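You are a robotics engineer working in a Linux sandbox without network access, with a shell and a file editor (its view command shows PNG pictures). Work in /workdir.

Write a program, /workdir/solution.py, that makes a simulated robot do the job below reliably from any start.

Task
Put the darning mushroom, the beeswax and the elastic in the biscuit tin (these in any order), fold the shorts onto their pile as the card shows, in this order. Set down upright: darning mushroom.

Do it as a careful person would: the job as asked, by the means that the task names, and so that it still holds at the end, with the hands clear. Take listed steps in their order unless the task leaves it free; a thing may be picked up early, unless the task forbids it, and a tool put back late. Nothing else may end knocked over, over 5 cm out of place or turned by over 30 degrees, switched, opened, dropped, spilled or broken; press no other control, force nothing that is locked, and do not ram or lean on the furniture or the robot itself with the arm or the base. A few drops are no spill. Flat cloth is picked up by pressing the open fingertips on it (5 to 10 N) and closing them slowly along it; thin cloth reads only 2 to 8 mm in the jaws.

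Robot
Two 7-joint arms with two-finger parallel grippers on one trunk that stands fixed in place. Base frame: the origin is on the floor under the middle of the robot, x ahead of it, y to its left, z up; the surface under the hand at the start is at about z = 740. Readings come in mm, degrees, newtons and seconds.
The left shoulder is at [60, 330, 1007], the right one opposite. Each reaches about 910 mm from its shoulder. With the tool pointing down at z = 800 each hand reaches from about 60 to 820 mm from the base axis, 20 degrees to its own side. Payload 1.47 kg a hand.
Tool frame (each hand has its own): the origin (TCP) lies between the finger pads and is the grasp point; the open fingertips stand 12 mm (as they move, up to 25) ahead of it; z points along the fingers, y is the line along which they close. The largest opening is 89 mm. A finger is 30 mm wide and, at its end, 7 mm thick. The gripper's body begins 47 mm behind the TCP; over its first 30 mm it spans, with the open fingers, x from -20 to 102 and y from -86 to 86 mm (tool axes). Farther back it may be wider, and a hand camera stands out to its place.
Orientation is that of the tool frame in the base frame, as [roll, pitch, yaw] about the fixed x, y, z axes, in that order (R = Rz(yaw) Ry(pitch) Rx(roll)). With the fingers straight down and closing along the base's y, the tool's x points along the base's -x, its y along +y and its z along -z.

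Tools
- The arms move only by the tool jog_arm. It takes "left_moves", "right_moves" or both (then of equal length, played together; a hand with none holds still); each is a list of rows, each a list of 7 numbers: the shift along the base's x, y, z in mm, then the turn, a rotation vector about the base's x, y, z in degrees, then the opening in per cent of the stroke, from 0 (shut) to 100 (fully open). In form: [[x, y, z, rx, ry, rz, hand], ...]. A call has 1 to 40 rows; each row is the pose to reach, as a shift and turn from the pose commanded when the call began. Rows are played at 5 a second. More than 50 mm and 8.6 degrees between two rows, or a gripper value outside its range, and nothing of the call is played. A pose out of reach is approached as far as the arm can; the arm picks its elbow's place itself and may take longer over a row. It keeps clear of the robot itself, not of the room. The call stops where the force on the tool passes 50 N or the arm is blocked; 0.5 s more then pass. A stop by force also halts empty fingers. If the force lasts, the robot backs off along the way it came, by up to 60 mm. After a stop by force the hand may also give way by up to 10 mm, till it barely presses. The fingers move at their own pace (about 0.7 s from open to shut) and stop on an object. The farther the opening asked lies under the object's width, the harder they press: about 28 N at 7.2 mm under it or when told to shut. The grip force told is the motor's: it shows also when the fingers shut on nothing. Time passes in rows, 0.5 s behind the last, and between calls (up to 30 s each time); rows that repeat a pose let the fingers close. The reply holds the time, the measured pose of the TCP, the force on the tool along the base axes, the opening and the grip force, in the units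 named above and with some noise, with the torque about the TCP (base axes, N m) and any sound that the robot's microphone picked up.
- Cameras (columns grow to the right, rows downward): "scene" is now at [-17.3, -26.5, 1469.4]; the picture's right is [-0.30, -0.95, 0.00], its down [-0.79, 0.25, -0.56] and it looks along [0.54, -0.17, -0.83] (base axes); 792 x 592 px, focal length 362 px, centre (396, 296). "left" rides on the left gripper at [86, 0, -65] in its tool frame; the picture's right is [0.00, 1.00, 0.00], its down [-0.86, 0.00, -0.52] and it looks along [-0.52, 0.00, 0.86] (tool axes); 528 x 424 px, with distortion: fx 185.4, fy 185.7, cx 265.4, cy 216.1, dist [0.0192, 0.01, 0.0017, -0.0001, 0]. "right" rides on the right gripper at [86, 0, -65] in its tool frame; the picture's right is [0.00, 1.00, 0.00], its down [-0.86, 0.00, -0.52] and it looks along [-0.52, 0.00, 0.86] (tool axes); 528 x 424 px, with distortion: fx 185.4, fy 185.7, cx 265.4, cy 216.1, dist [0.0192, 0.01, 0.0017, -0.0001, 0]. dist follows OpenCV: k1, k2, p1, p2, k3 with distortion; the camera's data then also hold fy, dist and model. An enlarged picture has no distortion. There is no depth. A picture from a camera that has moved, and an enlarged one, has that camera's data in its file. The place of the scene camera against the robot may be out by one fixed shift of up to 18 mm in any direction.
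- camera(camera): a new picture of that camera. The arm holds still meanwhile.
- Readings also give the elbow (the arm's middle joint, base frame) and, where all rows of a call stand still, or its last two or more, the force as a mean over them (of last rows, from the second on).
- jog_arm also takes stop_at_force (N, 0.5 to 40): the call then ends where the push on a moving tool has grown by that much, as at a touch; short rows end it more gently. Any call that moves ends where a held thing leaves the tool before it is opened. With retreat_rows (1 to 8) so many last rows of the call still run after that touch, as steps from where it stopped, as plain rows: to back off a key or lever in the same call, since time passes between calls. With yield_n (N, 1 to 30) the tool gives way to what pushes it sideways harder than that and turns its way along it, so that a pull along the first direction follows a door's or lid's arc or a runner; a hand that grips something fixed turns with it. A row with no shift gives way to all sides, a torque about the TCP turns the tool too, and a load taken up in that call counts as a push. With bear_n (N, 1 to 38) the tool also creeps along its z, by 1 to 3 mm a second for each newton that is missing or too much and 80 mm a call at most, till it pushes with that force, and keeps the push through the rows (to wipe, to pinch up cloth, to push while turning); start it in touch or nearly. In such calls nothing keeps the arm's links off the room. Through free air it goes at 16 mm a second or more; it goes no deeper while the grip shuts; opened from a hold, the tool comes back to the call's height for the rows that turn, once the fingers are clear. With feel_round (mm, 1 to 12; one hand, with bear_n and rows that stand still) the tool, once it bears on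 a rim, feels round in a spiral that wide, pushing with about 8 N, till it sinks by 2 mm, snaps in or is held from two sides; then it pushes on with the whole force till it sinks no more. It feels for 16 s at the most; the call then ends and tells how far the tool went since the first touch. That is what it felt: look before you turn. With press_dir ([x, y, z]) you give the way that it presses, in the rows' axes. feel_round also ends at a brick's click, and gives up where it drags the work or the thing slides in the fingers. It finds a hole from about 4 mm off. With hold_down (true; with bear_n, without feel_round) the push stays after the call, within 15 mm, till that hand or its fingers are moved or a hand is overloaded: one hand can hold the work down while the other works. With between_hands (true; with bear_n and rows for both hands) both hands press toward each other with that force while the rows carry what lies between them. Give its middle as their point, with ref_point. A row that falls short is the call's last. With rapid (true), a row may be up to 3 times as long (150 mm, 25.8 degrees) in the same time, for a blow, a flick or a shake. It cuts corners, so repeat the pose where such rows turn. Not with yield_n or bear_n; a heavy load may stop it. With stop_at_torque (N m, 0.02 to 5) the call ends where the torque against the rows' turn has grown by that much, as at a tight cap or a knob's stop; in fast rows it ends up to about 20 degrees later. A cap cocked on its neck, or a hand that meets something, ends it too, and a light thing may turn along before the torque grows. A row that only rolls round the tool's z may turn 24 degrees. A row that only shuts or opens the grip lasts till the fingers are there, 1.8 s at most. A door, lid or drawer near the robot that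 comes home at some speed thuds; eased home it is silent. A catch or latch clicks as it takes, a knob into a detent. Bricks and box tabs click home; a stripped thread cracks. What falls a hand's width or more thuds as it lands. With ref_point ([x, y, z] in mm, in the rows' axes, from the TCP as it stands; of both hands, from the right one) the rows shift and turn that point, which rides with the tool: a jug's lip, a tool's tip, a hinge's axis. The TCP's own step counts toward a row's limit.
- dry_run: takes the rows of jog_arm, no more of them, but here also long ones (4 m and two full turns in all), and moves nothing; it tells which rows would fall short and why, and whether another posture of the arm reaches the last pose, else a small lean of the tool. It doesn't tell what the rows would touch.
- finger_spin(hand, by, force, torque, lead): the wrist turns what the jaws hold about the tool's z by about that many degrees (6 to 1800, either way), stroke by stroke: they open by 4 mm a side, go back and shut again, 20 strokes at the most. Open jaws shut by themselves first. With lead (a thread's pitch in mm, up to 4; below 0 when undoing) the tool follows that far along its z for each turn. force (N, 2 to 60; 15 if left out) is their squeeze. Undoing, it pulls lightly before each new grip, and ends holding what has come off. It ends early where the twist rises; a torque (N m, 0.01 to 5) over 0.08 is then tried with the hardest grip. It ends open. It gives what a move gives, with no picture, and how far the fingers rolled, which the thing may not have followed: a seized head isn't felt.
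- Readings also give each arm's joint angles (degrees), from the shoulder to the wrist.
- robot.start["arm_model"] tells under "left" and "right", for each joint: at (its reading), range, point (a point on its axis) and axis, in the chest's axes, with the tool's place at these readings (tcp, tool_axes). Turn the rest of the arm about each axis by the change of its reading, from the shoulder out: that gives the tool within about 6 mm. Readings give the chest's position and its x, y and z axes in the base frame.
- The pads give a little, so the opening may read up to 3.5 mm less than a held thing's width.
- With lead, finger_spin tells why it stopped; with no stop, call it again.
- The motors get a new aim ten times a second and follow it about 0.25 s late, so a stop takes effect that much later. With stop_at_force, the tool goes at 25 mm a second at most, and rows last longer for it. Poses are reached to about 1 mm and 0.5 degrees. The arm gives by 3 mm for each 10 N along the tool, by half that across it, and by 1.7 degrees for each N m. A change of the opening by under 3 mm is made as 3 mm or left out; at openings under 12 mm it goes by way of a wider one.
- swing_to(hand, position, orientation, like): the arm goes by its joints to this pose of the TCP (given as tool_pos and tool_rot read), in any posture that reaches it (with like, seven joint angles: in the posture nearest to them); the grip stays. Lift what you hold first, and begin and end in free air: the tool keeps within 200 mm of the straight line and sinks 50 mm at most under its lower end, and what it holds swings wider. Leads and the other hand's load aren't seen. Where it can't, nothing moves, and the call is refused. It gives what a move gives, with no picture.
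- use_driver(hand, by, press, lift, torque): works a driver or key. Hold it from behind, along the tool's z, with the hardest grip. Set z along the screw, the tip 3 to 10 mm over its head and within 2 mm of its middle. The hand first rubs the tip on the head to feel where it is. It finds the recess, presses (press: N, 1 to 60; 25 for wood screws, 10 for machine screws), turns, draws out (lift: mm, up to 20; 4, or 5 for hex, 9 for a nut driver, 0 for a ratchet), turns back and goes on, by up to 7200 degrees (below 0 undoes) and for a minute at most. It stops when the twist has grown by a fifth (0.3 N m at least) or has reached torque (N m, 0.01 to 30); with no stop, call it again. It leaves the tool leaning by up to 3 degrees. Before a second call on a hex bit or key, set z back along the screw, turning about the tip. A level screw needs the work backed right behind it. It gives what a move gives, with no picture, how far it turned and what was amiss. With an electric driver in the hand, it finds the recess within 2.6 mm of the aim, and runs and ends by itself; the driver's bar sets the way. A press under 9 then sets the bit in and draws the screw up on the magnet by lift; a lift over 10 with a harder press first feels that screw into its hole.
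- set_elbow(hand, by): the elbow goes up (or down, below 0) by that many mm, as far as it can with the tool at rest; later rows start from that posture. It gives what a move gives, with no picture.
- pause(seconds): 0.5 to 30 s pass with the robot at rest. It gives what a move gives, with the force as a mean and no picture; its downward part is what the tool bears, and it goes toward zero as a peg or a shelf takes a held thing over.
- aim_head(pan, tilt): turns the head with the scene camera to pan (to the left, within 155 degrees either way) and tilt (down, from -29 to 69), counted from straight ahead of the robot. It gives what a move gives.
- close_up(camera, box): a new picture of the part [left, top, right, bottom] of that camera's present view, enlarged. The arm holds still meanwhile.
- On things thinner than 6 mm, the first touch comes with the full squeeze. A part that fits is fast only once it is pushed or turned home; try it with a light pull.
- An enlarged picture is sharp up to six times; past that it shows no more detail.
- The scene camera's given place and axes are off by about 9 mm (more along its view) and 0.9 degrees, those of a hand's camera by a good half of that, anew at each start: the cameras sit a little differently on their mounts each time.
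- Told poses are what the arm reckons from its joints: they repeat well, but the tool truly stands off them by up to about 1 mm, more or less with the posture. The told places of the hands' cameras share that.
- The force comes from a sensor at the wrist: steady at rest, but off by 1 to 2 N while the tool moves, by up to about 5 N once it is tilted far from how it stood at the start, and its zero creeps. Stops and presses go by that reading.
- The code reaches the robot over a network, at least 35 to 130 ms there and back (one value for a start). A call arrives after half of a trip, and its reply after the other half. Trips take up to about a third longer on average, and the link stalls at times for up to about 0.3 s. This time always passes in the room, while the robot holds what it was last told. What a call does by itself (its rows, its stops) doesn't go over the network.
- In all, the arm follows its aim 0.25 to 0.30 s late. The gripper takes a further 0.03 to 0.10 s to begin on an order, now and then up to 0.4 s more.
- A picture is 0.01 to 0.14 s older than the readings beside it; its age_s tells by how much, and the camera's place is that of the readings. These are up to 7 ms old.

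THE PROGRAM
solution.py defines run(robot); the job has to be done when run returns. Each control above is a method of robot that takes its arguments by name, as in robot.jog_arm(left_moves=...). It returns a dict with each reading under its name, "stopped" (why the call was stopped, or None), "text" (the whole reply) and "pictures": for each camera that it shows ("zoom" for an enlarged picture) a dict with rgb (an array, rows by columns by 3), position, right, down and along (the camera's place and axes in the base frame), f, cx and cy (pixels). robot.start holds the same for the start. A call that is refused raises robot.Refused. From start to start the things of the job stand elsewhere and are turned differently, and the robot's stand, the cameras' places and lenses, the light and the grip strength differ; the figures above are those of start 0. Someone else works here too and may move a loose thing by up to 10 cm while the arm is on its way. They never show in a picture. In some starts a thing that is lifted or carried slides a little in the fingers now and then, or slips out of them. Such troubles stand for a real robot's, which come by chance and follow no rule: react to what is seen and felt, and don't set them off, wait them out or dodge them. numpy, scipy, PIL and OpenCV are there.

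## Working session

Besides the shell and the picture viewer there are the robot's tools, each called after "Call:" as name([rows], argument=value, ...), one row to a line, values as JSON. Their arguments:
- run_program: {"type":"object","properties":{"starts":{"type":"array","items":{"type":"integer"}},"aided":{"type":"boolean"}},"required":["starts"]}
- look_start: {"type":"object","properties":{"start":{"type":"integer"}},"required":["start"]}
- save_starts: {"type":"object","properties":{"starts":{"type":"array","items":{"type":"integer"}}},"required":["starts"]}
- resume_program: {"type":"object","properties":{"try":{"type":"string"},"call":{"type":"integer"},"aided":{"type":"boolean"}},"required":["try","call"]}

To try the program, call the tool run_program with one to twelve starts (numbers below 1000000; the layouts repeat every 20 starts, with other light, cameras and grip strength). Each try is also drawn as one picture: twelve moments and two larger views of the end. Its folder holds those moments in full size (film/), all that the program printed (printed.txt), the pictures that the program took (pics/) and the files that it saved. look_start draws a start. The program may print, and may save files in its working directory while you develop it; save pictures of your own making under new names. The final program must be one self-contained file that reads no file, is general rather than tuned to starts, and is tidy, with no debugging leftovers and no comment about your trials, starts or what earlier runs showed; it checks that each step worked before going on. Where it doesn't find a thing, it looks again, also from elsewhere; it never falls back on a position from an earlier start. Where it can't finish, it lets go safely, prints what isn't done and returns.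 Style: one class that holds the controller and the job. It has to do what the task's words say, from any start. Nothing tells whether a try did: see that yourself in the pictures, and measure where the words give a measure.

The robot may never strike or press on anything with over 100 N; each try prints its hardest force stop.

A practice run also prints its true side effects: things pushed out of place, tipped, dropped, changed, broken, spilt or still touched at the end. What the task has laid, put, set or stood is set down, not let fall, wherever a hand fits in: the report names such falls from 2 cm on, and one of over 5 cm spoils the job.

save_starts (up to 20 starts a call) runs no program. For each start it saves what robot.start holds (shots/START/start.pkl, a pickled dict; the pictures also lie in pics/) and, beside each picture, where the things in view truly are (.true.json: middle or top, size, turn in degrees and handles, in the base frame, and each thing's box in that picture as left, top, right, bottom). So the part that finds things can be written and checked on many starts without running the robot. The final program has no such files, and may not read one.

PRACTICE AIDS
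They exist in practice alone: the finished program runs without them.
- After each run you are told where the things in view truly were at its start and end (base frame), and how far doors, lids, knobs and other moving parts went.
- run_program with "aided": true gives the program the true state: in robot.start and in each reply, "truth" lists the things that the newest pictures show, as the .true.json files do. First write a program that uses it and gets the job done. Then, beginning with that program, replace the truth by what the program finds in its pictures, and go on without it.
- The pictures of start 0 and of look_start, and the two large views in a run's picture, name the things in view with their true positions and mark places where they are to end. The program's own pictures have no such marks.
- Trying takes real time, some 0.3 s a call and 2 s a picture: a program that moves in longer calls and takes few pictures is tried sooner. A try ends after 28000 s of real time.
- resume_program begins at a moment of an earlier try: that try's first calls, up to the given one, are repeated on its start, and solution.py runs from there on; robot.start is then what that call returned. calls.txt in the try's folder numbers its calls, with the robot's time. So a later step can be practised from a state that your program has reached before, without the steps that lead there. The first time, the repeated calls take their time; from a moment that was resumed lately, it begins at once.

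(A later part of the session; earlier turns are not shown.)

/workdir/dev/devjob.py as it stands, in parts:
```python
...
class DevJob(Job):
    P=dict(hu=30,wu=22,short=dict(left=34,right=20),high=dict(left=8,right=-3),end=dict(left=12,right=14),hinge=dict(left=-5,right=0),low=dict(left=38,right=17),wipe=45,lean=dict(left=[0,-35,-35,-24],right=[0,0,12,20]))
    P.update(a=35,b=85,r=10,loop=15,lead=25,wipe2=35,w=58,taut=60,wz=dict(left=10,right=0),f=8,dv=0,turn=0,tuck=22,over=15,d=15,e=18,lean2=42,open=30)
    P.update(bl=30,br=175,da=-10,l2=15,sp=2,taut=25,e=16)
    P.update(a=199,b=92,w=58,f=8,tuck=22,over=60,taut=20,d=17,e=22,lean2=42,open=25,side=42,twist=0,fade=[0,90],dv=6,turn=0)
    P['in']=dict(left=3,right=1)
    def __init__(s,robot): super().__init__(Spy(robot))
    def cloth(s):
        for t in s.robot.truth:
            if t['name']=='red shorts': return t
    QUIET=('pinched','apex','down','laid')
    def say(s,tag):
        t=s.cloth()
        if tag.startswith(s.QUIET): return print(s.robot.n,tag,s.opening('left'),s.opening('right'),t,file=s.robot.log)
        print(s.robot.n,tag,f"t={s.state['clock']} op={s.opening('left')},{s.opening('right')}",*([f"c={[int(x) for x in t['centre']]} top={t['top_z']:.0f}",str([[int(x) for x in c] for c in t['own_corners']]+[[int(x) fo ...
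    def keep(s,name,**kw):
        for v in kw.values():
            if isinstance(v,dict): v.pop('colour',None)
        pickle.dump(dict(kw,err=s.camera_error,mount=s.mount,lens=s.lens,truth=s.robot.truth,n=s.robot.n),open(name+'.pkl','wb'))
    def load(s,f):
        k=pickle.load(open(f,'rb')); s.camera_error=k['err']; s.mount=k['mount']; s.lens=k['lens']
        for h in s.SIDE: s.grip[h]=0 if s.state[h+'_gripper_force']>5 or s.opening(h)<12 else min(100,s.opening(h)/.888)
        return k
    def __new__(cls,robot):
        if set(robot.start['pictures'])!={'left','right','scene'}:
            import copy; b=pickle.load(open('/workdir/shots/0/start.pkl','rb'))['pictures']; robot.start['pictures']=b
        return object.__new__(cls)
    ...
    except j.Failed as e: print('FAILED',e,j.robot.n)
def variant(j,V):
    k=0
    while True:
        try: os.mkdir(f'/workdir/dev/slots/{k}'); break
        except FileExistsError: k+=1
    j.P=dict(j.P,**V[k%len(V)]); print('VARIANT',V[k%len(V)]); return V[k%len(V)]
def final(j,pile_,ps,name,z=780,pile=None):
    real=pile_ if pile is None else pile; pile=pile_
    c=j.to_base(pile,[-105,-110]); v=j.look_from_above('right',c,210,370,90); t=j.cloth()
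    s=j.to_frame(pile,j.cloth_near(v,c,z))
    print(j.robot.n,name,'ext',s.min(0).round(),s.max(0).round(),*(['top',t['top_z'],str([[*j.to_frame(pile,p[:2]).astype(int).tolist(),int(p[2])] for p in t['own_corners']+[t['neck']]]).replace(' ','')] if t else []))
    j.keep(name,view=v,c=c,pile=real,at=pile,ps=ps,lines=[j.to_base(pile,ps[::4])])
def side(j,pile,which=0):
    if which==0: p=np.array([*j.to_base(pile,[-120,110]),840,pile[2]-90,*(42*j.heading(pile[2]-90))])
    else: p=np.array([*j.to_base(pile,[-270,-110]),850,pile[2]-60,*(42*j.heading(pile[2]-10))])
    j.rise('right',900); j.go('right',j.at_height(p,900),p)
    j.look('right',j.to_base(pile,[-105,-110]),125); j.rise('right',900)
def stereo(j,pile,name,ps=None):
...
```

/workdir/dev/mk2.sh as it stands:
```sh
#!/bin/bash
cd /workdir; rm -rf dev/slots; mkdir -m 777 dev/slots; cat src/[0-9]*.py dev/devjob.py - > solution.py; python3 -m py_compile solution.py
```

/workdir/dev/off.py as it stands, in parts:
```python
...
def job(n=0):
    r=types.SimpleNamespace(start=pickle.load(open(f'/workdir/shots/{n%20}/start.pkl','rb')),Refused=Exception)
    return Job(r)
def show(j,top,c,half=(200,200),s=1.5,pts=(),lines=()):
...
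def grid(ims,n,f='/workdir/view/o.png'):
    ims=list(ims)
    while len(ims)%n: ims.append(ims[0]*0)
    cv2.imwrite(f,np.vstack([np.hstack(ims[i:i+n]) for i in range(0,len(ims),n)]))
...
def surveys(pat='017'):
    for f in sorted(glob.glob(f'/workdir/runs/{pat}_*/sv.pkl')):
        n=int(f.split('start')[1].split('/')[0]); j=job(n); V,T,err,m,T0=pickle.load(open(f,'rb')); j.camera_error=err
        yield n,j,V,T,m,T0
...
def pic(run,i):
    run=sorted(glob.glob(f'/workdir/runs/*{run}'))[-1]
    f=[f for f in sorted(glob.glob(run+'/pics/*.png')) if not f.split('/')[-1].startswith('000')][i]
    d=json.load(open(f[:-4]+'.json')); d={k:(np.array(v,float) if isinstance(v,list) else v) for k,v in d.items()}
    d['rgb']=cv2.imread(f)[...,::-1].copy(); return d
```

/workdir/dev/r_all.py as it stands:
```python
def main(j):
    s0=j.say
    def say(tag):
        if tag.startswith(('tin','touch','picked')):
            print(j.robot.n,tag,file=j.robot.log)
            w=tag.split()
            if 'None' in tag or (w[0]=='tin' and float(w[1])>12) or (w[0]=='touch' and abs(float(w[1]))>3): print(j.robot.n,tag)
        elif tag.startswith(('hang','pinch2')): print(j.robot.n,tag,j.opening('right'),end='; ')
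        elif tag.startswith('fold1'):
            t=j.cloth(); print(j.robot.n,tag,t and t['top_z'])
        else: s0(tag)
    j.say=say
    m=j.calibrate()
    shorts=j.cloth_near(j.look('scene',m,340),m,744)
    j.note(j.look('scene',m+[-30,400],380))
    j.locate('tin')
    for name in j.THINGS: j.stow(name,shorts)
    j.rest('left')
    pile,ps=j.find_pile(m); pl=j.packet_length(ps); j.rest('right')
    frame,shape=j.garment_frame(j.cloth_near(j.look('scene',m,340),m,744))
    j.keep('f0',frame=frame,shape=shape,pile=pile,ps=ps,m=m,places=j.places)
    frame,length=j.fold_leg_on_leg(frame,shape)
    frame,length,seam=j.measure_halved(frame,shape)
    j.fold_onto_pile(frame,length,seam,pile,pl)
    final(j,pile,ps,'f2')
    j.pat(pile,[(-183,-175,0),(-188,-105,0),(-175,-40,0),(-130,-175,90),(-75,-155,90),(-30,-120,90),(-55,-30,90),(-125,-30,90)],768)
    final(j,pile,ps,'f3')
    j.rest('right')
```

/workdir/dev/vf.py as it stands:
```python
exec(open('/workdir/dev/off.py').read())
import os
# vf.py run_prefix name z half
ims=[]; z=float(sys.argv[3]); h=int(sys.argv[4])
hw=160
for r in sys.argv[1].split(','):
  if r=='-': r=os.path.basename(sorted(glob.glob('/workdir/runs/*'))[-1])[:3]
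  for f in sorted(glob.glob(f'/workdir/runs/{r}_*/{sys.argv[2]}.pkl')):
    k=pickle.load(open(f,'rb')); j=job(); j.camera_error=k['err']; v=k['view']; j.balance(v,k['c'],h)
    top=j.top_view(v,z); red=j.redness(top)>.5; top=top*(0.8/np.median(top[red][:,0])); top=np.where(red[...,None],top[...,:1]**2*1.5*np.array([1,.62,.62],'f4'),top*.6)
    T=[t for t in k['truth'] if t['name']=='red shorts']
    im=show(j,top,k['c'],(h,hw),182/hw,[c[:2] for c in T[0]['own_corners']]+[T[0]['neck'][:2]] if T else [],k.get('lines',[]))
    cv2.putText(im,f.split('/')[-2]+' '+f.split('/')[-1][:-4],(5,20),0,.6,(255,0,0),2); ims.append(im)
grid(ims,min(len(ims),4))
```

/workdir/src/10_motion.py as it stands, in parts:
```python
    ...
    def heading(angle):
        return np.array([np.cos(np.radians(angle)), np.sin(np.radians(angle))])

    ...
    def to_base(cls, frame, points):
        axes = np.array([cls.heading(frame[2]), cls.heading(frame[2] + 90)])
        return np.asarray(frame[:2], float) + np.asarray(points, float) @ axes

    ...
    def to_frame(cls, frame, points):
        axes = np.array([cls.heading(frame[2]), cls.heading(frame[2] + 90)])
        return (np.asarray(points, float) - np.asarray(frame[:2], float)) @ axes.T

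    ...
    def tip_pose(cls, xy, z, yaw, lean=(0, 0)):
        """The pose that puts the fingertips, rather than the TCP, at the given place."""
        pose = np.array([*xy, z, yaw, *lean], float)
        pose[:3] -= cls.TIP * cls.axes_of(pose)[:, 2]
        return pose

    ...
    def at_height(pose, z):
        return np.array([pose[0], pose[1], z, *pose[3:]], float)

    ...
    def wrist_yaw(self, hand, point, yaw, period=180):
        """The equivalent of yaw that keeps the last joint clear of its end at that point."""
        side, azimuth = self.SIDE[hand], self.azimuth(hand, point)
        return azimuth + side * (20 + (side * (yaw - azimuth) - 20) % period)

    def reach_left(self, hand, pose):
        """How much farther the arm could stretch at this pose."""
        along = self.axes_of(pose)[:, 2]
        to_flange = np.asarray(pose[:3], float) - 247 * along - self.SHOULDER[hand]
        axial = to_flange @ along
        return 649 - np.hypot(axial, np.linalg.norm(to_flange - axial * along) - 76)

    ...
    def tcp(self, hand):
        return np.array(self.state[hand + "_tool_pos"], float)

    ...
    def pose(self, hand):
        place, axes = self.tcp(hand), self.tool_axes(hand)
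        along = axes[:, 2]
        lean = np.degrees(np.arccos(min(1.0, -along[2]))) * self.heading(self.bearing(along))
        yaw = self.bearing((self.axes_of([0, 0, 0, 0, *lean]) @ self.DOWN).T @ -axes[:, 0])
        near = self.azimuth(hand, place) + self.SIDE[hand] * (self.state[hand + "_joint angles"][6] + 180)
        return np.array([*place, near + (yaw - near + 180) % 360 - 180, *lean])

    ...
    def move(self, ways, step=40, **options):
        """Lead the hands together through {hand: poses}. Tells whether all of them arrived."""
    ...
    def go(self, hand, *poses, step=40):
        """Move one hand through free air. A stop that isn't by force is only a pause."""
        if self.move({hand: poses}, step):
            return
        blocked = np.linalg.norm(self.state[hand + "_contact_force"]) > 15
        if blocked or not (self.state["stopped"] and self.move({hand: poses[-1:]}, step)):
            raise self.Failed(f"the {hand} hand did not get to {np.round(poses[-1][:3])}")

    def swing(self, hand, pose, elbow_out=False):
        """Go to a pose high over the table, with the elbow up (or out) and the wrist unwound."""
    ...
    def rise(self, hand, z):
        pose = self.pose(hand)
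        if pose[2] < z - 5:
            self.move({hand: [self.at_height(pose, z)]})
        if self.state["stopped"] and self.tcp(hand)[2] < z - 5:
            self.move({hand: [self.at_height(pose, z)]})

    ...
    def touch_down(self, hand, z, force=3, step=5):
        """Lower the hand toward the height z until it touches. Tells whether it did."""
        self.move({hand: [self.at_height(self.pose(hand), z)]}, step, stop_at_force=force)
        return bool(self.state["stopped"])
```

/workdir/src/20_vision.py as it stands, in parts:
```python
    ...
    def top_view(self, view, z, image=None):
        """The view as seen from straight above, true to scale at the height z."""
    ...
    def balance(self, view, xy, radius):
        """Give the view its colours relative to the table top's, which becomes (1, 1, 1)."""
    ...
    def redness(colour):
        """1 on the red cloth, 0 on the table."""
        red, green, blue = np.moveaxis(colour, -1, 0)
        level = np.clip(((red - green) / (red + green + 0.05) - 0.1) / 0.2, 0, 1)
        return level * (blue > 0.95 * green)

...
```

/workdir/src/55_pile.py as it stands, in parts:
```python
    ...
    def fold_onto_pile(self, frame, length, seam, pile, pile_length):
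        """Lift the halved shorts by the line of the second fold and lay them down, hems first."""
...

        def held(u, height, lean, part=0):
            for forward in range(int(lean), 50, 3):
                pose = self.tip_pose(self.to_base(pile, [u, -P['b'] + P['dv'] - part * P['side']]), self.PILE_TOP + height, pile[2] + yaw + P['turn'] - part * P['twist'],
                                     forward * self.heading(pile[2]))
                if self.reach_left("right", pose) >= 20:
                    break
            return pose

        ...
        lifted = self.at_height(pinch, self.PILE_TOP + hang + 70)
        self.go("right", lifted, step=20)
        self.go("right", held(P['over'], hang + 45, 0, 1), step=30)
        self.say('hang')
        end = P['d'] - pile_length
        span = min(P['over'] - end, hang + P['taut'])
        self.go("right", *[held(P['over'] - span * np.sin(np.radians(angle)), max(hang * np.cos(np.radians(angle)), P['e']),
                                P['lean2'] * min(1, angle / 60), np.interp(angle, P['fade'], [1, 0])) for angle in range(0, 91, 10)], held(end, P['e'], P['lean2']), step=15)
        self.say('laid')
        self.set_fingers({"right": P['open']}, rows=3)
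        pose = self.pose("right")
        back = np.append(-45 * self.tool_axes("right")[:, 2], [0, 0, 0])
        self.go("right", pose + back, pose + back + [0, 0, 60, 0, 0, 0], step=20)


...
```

View /workdir/view/o.png

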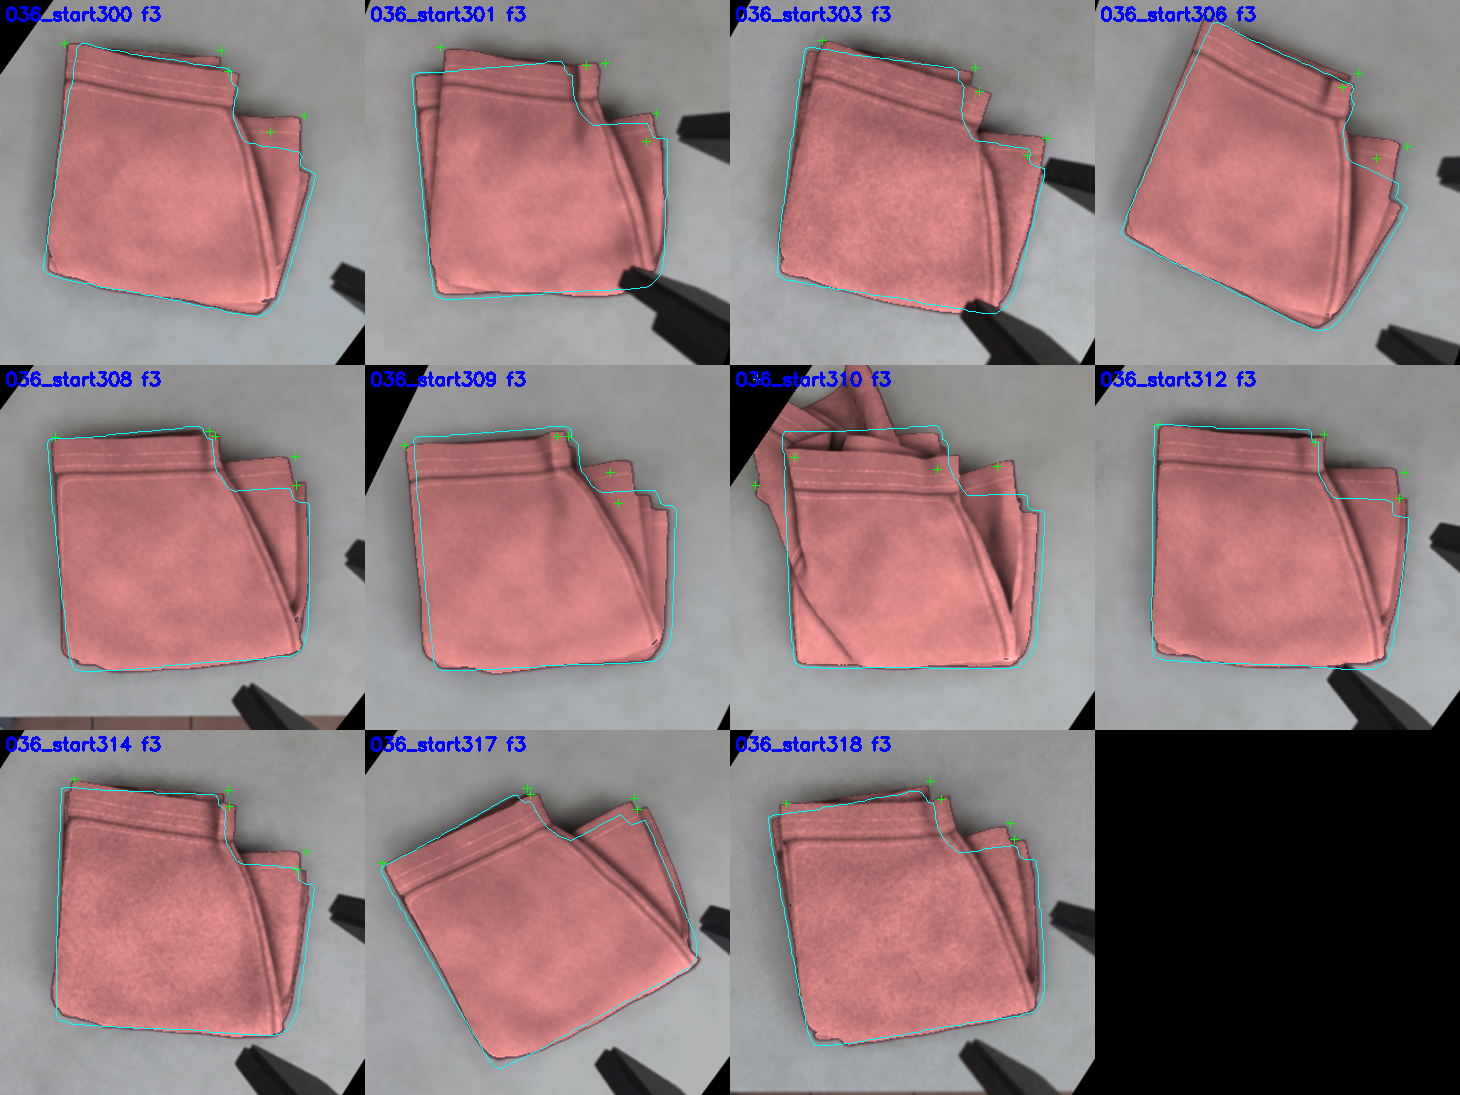

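```bash
cd /workdir && cat > /tmp/a.py <<'EOF'
exec(open('/workdir/dev/off.py').read())
j=job()
for n in (300,303,312,317):
    k=pickle.load(open(f'/workdir/runs/036_start{n}/f3.pkl','rb'))
    for t in k['truth']:
        if t['name'].startswith('folded'): print(n,j.to_frame(k['pile'],t['centre'][:2]),t['size'],t.get('foot_top_z'),round(t['yaw']-k['pile'][2]+90,1))
print([t for t in k['truth'] if t['name']=='red shorts'])
EOF
python3 /tmp/a.py; grep -A14 "fold1" runs/036_start310/log.txt | cut -c1-200 | head -5;  awk '$1>=96 && $1<=104' runs/036_start310/log.txt | cut -c1-220; awk '$1>=96 && $1<=104' runs/036_start308/log.txt | cut -c1-220
```

```text
300 [-105.2 -115.3] [242.0, 219.0, 15.0] [755.0, 771.0] -0.1
300 [-119.1 -117.5] [242.0, 219.0, 15.0] [737.0, 757.0] -2.1
303 [-106.  -115.2] [242.0, 219.0, 15.0] [755.0, 771.0] -0.6
303 [-119.8 -118. ] [242.0, 219.0, 15.0] [737.0, 757.0] -2.6
312 [-106.8 -115.9] [242.0, 219.0, 15.0] [755.0, 771.0] -1.3
312 [-122.7 -124.1] [242.0, 219.0, 15.0] [737.0, 757.0] -3.3
317 [-104.3 -116. ] [242.0, 219.0, 15.0] [755.0, 771.0] -0.9
317 [-122.1 -107. ] [242.0, 219.0, 15.0] [737.0, 757.0] -2.9
[{'name': 'red shorts', 'centre': [476.0, -637.0, 781.0], 'corners': [[583.0, -730.0, 776.0], [530.0, -495.0, 780.0], [356.0, -594.0, 779.0], [446.0, -773.0, 788.0]], 'top_z': 799.0, 'own_corners': [[578.0, -719.0, 772.0], [587.0, -716.0, 778.0], [596.0, -622.0, 775.0], [591.0, -625.0, 786.0]], 'lies_open': 0.32, 'neck': [530.0, -495.0, 780.0]}]
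96 swing_to 163.7 rt=275 {} r [557.7, -170.6, 890.6] F[0.6, -0.8, -0.3] o30.0 g0.1 [15, 14, 2, 111, 0, 54, -66] e[180, -294, 1277] 
97 jog_arm 165.1 rt=277 {} r [556.5, -169.3, 792.2] F[0.2, 0.0, -0.4] o58.0 g0.1 [15, 24, 2, 116, -1, 39, -64] e[220, -282, 1253] 
98 jog_arm 167.3 rt=286 {'stop_at_force': 3} r [557.1, -169.4, 766.5] F[-0.6, 0.2, 1.9] o58.0 g0.3 [15, 27, 2, 116, -2, 36, -64] e[233, -279, 1243] stopped in row 8 (right hand): the force on the tool changed by as much 
99 jog_arm 170.1 rt=318 {'bear_n': 8, 'press_dir': [0, 0, -1]} r [559.2, -169.0, 769.3] F[1.8, 0.6, 6.5] o11.2 g22.9 [15, 27, 2, 116, -2, 35, -64] e[232, -279, 1244] 
100 jog_arm 171.1 rt=323 {} r [559.2, -169.0, 769.3] F[1.9, 0.6, 6.6] o11.2 g22.9 [15, 27, 2, 116, -2, 35, -64] e[232, -279, 1244] 
101 jog_arm 174.3 rt=342 {} r [554.2, -170.9, 1008.9] F[0.2, 0.0, -1.8] o10.8 g23.0 [14, 8, 4, 99, 0, 72, -65] e[151, -302, 1289] 
102 jog_arm 179.7 rt=370 {} r [777.1, -726.0, 1007.8] F[0.3, 0.7, -3.7] o4.0 g22.9 [-34, 52, 0, 49, 35, 46, -144] e[278, -478, 1144] 
103 jog_arm 187.7 rt=417 {} r [523.4, -695.5, 806.9] F[1.6, 0.5, -2.0] o4.0 g23.0 [-96, 43, 55, 124, 16, 2, -166] e[78, -556, 1200] 
103 laid 30.4 4.0 {'name': 'red shorts', 'centre': [652.0, -684.0, 785.0], 'corners': [[703.0, -798.0, 774.0], [775.0, -578.0, 754.0], [527.0, -671.0, 793.0], [541.0, -811.0, 791.0]], 'top_z': 838.0, 'own_corners': [[700
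104 jog_arm 189.5 rt=427 {} r [522.7, -695.5, 806.2] F[0.5, 0.7, -2.5] o25.2 g0.0 [-96, 43, 55, 124, 16, 2, -166] e[79, -556, 1199] 
96 swing_to 160.8 rt=273 {} r [533.4, -160.0, 1056.5] F[0.0, -0.4, -0.1] o30.0 g0.0 [1, 1, 11, 102, 16, 73, -83] e[118, -318, 1299] 
98 swing_to 162.4 rt=277 {} r [520.8, -132.4, 889.7] F[0.2, -0.3, -0.3] o30.0 g0.2 [16, 11, 6, 116, -1, 52, -60] e[161, -293, 1285] 
99 jog_arm 163.8 rt=279 {} r [520.9, -132.6, 793.3] F[0.2, -0.4, -0.3] o57.9 g0.0 [17, 21, 6, 121, -3, 38, -59] e[205, -278, 1261] 
100 jog_arm 166.0 rt=288 {'stop_at_force': 3} r [521.2, -132.6, 767.5] F[0.1, -0.1, 1.2] o57.9 g0.5 [17, 24, 6, 121, -4, 34, -59] e[219, -274, 1252] stopped in row 8 (right hand): the force on the tool changed by as much
101 jog_arm 169.6 rt=317 {'bear_n': 8, 'press_dir': [0, 0, -1]} r [523.7, -131.8, 770.1] F[1.5, -0.6, 7.1] o6.9 g24.6 [17, 24, 5, 121, -4, 34, -59] e[218, -275, 1253] 
102 jog_arm 170.7 rt=327 {} r [523.7, -131.8, 770.1] F[1.4, -0.6, 7.1] o6.9 g25.3 [17, 24, 5, 121, -4, 34, -59] e[218, -275, 1253] 
103 jog_arm 173.9 rt=355 {} r [517.8, -133.8, 1009.6] F[0.0, -0.5, -1.5] o6.9 g24.8 [15, 4, 8, 104, 0, 71, -62] e[129, -303, 1295] 
104 jog_arm 178.3 rt=385 {} r [639.4, -653.8, 1011.9] F[0.0, -0.5, -2.2] o6.9 g24.7 [-24, 41, -9, 51, 8, 85, -128] e[267, -435, 1192] 
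```

```bash
cd /workdir && cat > /tmp/a.py <<'EOF'
exec(open('/workdir/dev/off.py').read())
ims=[]
for n,j,V,T,m,T0 in surveys():
    if n not in (106,128,149): continue
    v=V['pile2']; P=[t for t in T['pile2'] if t['name'].startswith('folded')]; c=np.array(P[0]['centre'][:2]); j.balance(v,c,210)
    L=[j.to_base([*t['centre'][:2],t['yaw']],np.array([[1,1],[1,-1],[-1,-1],[-1,1]])*np.array(t['size'][:2])/2) for t in P[:1]]
    top=j.top_view(v,764); red=j.redness(top)>.5; top=top*(0.8/np.median(top[red][:,0])); top=np.where(red[...,None],top[...,:1]**2*1.5*np.array([1,.62,.62],'f4'),top*.6)
    ims.append(show(j,top,c,(160,160),1.4,[c],L)); print(P)
grid(ims,3)
EOF
python3 /tmp/a.py
```

```text
[{'name': 'folded red shorts', 'centre': [662.0, -549.0, 763.0], 'size': [242.0, 219.0, 15.0], 'yaw': -114.0, 'tilt': 0, 'foot_top_z': [755.0, 771.0]}, {'name': 'folded red shorts', 'centre': [655.0, -536.0, 747.0], 'size': [242.0, 219.0, 15.0], 'yaw': -117.0, 'tilt': 0, 'foot_top_z': [737.0, 757.0]}]
[{'name': 'folded red shorts', 'centre': [473.0, -659.0, 763.0], 'size': [242.0, 219.0, 15.0], 'yaw': -85.0, 'tilt': 0, 'foot_top_z': [755.0, 771.0]}, {'name': 'folded red shorts', 'centre': [460.0, -672.0, 747.0], 'size': [242.0, 219.0, 15.0], 'yaw': -88.0, 'tilt': 0, 'foot_top_z': [737.0, 757.0]}]
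[{'name': 'folded red shorts', 'centre': [684.0, -640.0, 763.0], 'size': [242.0, 219.0, 15.0], 'yaw': -86.0, 'tilt': 0, 'foot_top_z': [755.0, 771.0]}, {'name': 'folded red shorts', 'centre': [671.0, -654.0, 747.0], 'size': [242.0, 219.0, 15.0], 'yaw': -88.0, 'tilt': 0, 'foot_top_z': [737.0, 757.0]}]
```

View /workdir/view/o.png

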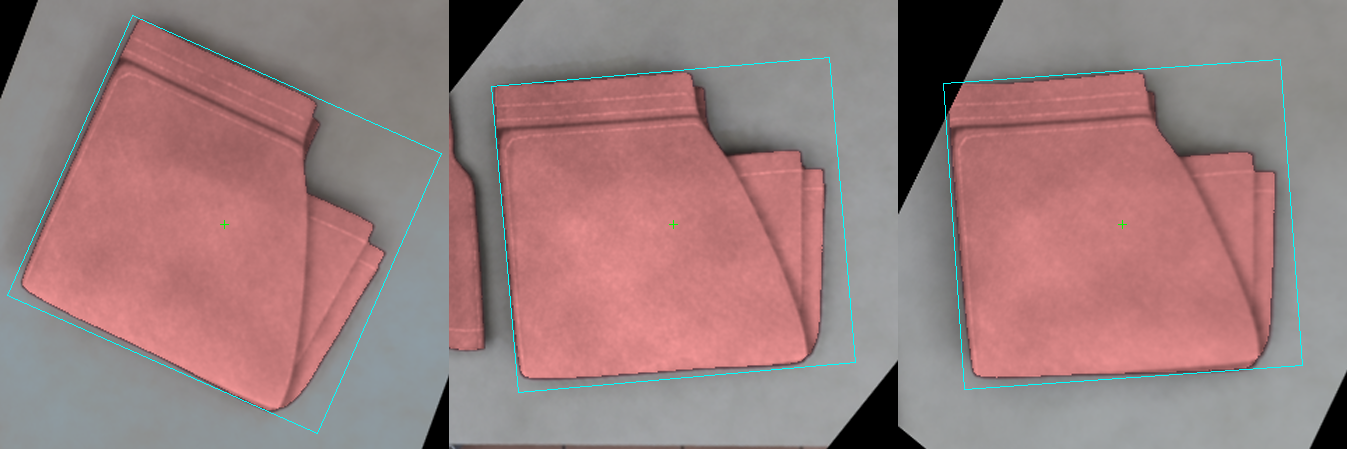

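```bash
cd /workdir && cat > /tmp/m.py <<'EOF'
def main(j):
    k=j.load('/workdir/runs/036_start301/f2.pkl'); pile=k['pile']; ps=k['ps']
    def drag(u,v,across,du,dv,turn,force,w=80):
        xy=j.to_base(pile,[u,v]); y=j.wrist_yaw('right',xy,pile[2]+across)
        j.grip['right']=100*w/j.STROKE
        p=j.tip_pose(xy,820,y); j.swing('right',p+[0,0,60,0,0,0]); j.go('right',p); j.touch_down('right',770)
        q=j.pose('right'); q[:2]+=j.to_base([0,0,pile[2]],[du,dv]); q[3]+=turn
        j.move({'right':[q]},step=3,**(dict(bear_n=force,press_dir=[0,0,-1]) if force else {}))
        print(j.tcp('right')[2],j.state['right_contact_force'])
        j.rise('right',860)
    drag(-70,-90,0,-5,18,7,3)
    final(j,pile,ps,'g1')
    drag(-70,-80,90,-8,-10,0,0)
    final(j,pile,ps,'g2')
    drag(-110,-100,0,0,15,0,6)
    final(j,pile,ps,'g3')
EOF
dev/mk2.sh < /tmp/m.py; python3 -c "
import pickle;k=pickle.load(open('/workdir/runs/036_start301/f2.pkl','rb'));print(k['n'])"; grep -n close_up runs/036_start301/calls.txt | tail -3
```

```text
116
103:103 184.0 s close_up
116:116 216.7 s close_up
144:144 263.8 s close_up
```

Call:
resume_program(try="036_start301", call=116, aided=true)

```text
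start 301: the program ran to its end; ended at 254 s after 24 calls; force stops 0; side effects: none; picture: runs/037_start301/film.png
truly, at the start (base frame, mm): darning mushroom middle [408.0, 166.0, 768.0], turned 1.0 degrees; biscuit tin top [529.0, 319.0, 744.0], turned 142.0 degrees; beeswax middle [580.0, 140.0, 750.0], turned 11.0 degrees; elastic middle [369.0, 298.0, 753.0], turned -14.0 degrees; red shorts middle [559.0, -130.0, 743.0], its own corners (two of the hem, then the upper outer ends) [[378.0, 110.0, 748.0], [378.0, -370.0, 748.0], [742.0, -278.0, 748.0], [741.0, 14.0, 752.0]], the middle of its top edge [742.0, -130.0, 742.0], 100% lying open
truly, at the end (base frame, mm): darning mushroom middle [565.0, 323.0, 772.0], turned 6.0 degrees; biscuit tin top [530.0, 321.0, 744.0], turned 142.0 degrees; beeswax middle [527.0, 379.0, 754.0], turned 142.0 degrees; elastic middle [499.0, 300.0, 756.0], turned -27.0 degrees; red shorts middle [597.0, -526.0, 782.0], its own corners (two of the hem, then the upper outer ends) [[637.0, -619.0, 772.0], [662.0, -627.0, 780.0], [706.0, -581.0, 773.0], [703.0, -556.0, 801.0]], the middle of its top edge [716.0, -434.0, 779.0], 30% lying open; folded red shorts middle [602.0, -535.0, 763.0], turned -85.0 degrees; folded red shorts middle [589.0, -548.0, 747.0], turned -88.0 degrees; biscuit tin middle [530.0, 321.0, 757.0], turned 142.0 degrees
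796.7 [0.2, -1.3, 1.8]
8 g1 ext [-209. -215.] [18. -2.] top 810.0 [[-77,-199,772],[-52,-208,780],[-3,-168,772],[-2,-142,801],[19,-23,779]]
797.6 [0.8, 0.9, 1.1]
16 g2 ext [-211. -214.] [17. -2.] top 810.0 [[-77,-199,772],[-52,-208,780],[-3,-168,773],[-5,-147,802],[18,-26,783]]
795.6 [0.3, -2.1, 4.4]
24 g3 ext [-210. -215.] [18. -2.] top 809.0 [[-77,-199,772],[-52,-209,780],[-4,-168,773],[-5,-143,801],[19,-23,779]]
```

```bash
cd /workdir; python3 dev/vf.py 037 'g*' 785 160
```

```text
(no output)
```

View /workdir/view/o.png

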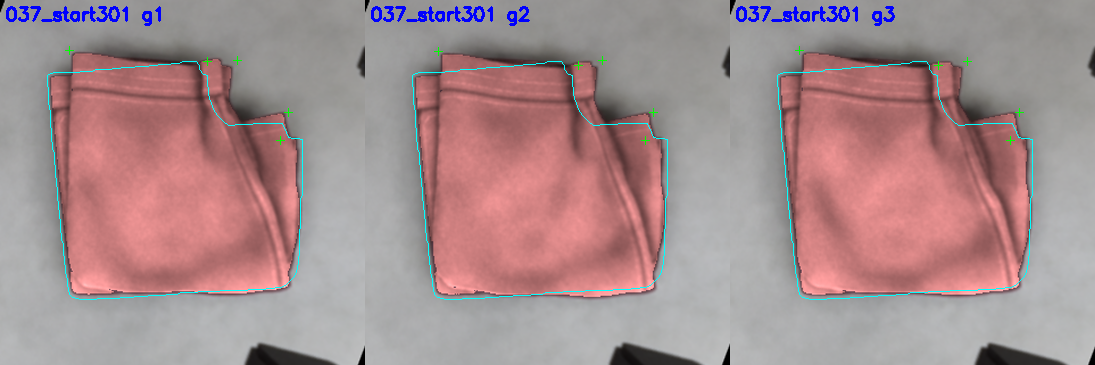

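```bash
cd /workdir && cat > dev/tab.py <<'EOF'
exec(open('/workdir/dev/off.py').read())
import os,re
j=job()
r=sys.argv[1]
if r=='-': r=os.path.basename(sorted(glob.glob('/workdir/runs/*'))[-1])[:3]
for d in sorted(glob.glob(f'/workdir/runs/{r}_*')):
    if not os.path.exists(d+'/f3.pkl'): continue
    k=pickle.load(open(d+'/f1.pkl','rb')); t=[t for t in k['truth'] if t['name']=='red shorts'][0]
    P=np.array([j.to_frame(k['frame'],p[:2])-[k['length'],k['seam']] for p in t['own_corners']+[t['neck']]]).astype(int)
    k3=pickle.load(open(d+'/f3.pkl','rb')); t=[t for t in k3['truth'] if t['name']=='red shorts'][0]
    Q=np.array([j.to_frame(k3['pile'],p[:2]) for p in t['own_corners']+[t['neck']]]).astype(int)
    print(d[-3:],str(P.tolist()).replace(' ',''),'->',str(Q[[0,1,4]].tolist()).replace(' ',''),'yaw',round(k['frame'][2]),round(k3['pile'][2]))
EOF
python3 dev/tab.py 036; python3 dev/vf.py 036 f1 750 215;  python3 -c "
import cv2;i=cv2.imread('/workdir/view/o.png');cv2.imwrite('/workdir/view/o.png',cv2.resize(i,None,fx=.7,fy=.7,interpolation=cv2.INTER_AREA))"
```

```text
300 [[-354,-230],[-359,-234],[1,-131],[0,-127],[-2,12]] -> [[-49,-179],[-30,-206],[0,11]] yaw -8 -9
301 [[-351,-226],[-361,-226],[2,-136],[2,-124],[3,7]] -> [[-78,-200],[-54,-211],[22,-28]] yaw -3 6
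303 [[-359,-219],[-361,-228],[2,-135],[-4,-132],[1,6]] -> [[-67,-206],[-50,-221],[9,-15]] yaw -5 -7
306 [[-358,-228],[-362,-233],[1,-139],[-5,-127],[0,4]] -> [[-51,-181],[-30,-201],[1,6]] yaw -3 -24
308 [[-357,-229],[-368,-220],[-1,-135],[-1,-136],[1,1]] -> [[-60,-214],[-35,-216],[3,-8]] yaw -5 6
309 [[-361,-221],[-368,-220],[-3,-139],[-6,-132],[2,1]] -> [[-72,-174],[-44,-170],[-4,7]] yaw 1 5
310 [[-363,-230],[-371,-226],[-6,-136],[-8,-130],[-4,5]] -> [[-37,-188],[-44,25],[-21,-9]] yaw -6 3
312 [[-360,-225],[-369,-223],[-3,-138],[-8,-128],[0,4]] -> [[-60,-216],[-37,-221],[1,-3]] yaw -5 -1
314 [[-357,-230],[-364,-223],[0,-136],[-3,-131],[2,1]] -> [[-64,-208],[-48,-217],[9,-11]] yaw -5 -2
317 [[-354,-233],[-361,-228],[1,-135],[0,-133],[1,5]] -> [[-65,-223],[-56,-225],[4,-5]] yaw -5 30
318 [[-360,-222],[-370,-217],[-3,-139],[-4,-131],[3,0]] -> [[-59,-210],[-44,-209],[10,-19]] yaw -1 11
```

View /workdir/view/o.png

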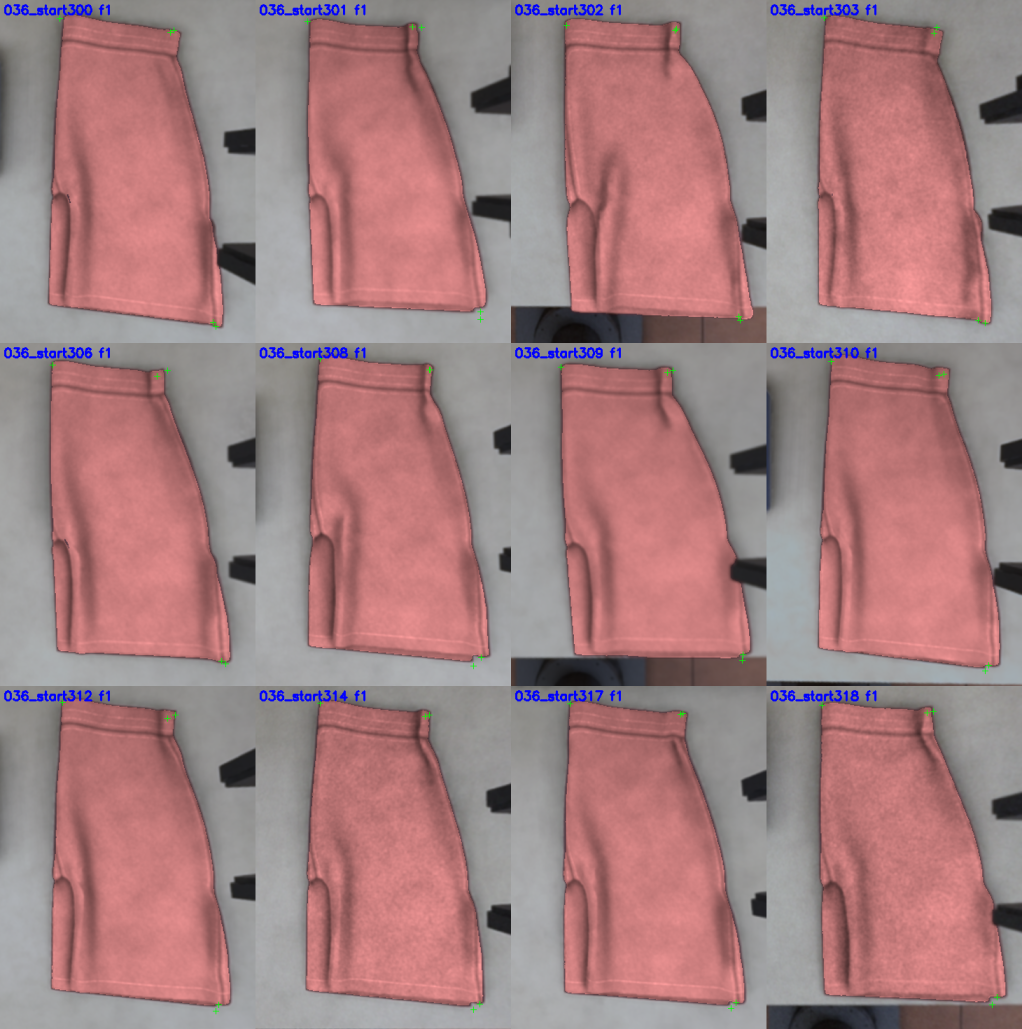

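```bash
cd /workdir && python3 - <<'EOF'
s=open('/workdir/src/55_pile.py').read()
a=s.index("        def held(u, height, lean, part=0):"); b=s.index("        self.say('laid')")
s=s[:a]+'''        def held(u, height, lean, aside=0):
            xy = self.to_base(pile, [u, P['dv'] - P['b'] - aside])
            for forward in range(int(lean), 50, 2):
                pose = self.tip_pose(xy, self.PILE_TOP + height, pile[2] + yaw, forward * self.heading(pile[2]))
                if self.reach_left("right", pose) >= 15:
                    break
            return pose

        hang = P['a'] - P['tuck']
        over = next((u for u in range(P['over'], 0, -5) if np.hypot(*held(u, hang + 45, 0, P['side'])[4:]) < 42), 0)
        self.go("right", self.at_height(pinch, self.PILE_TOP + hang + 60), step=20)
        self.say('hang0')
        self.go("right", held(over, hang + 45, P['lean1'], P['side']), step=25)
        self.state = self.robot.pause(seconds=P['pause'])
        self.say(f'hang {over} {np.hypot(*self.pose("right")[4:]):.0f}')
        end = P['d'] - pile_length
        span = min(over - end, hang + 20)
        self.go("right", *[held(over - span * np.sin(np.radians(angle)), max(hang * np.cos(np.radians(angle)), P['e']),
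                                np.interp(angle, [0, 60], [P['lean1'], 42]), P['side'] * (1 - angle / 90))
                           for angle in range(0, 91, 10)], held(end, P['e'], 42), step=15)
'''+s[b:]
open('/workdir/src/55_pile.py','w').write(s)
d=open('/workdir/dev/devjob.py').read()
d=d.replace("def variant(j,V):","def variant(j,V,key=''):").replace("slots/{k}","slots/{key}_{k}")
d=d.replace("    P['in']=","    P.update(lean1=0,pause=2,a=197,d=18,side=48,w=64,tuck=24)\n    P['in']=")
open('/workdir/dev/devjob.py','w').write(d)
r=open('/workdir/dev/r_all.py').read()
r=r.replace("    j.fold_onto_pile(","    variant(j,VARIANTS,str((np.array([t for t in j.robot.truth if t['name']=='red shorts'][0]['centre'][:1])*0+np.round((m-[9,20])/50)).astype(int)))\n    j.fold_onto_pile(") if 0 else r.replace("    j.fold_onto_pile(","    variant(j,VARIANTS,str(np.round((m+[15,30])/50).astype(int)))\n    j.fold_onto_pile(")
r=r.replace("    final(j,pile,ps,'f2')\n","    j.rise('right',900)\n")
open('/workdir/dev/r_all.py','w').write(r)
EOF
(echo "VARIANTS=[dict(lean1=0),dict(lean1=32)]"; cat dev/r_all.py) | dev/mk2.sh
```

```text
(no output)
```

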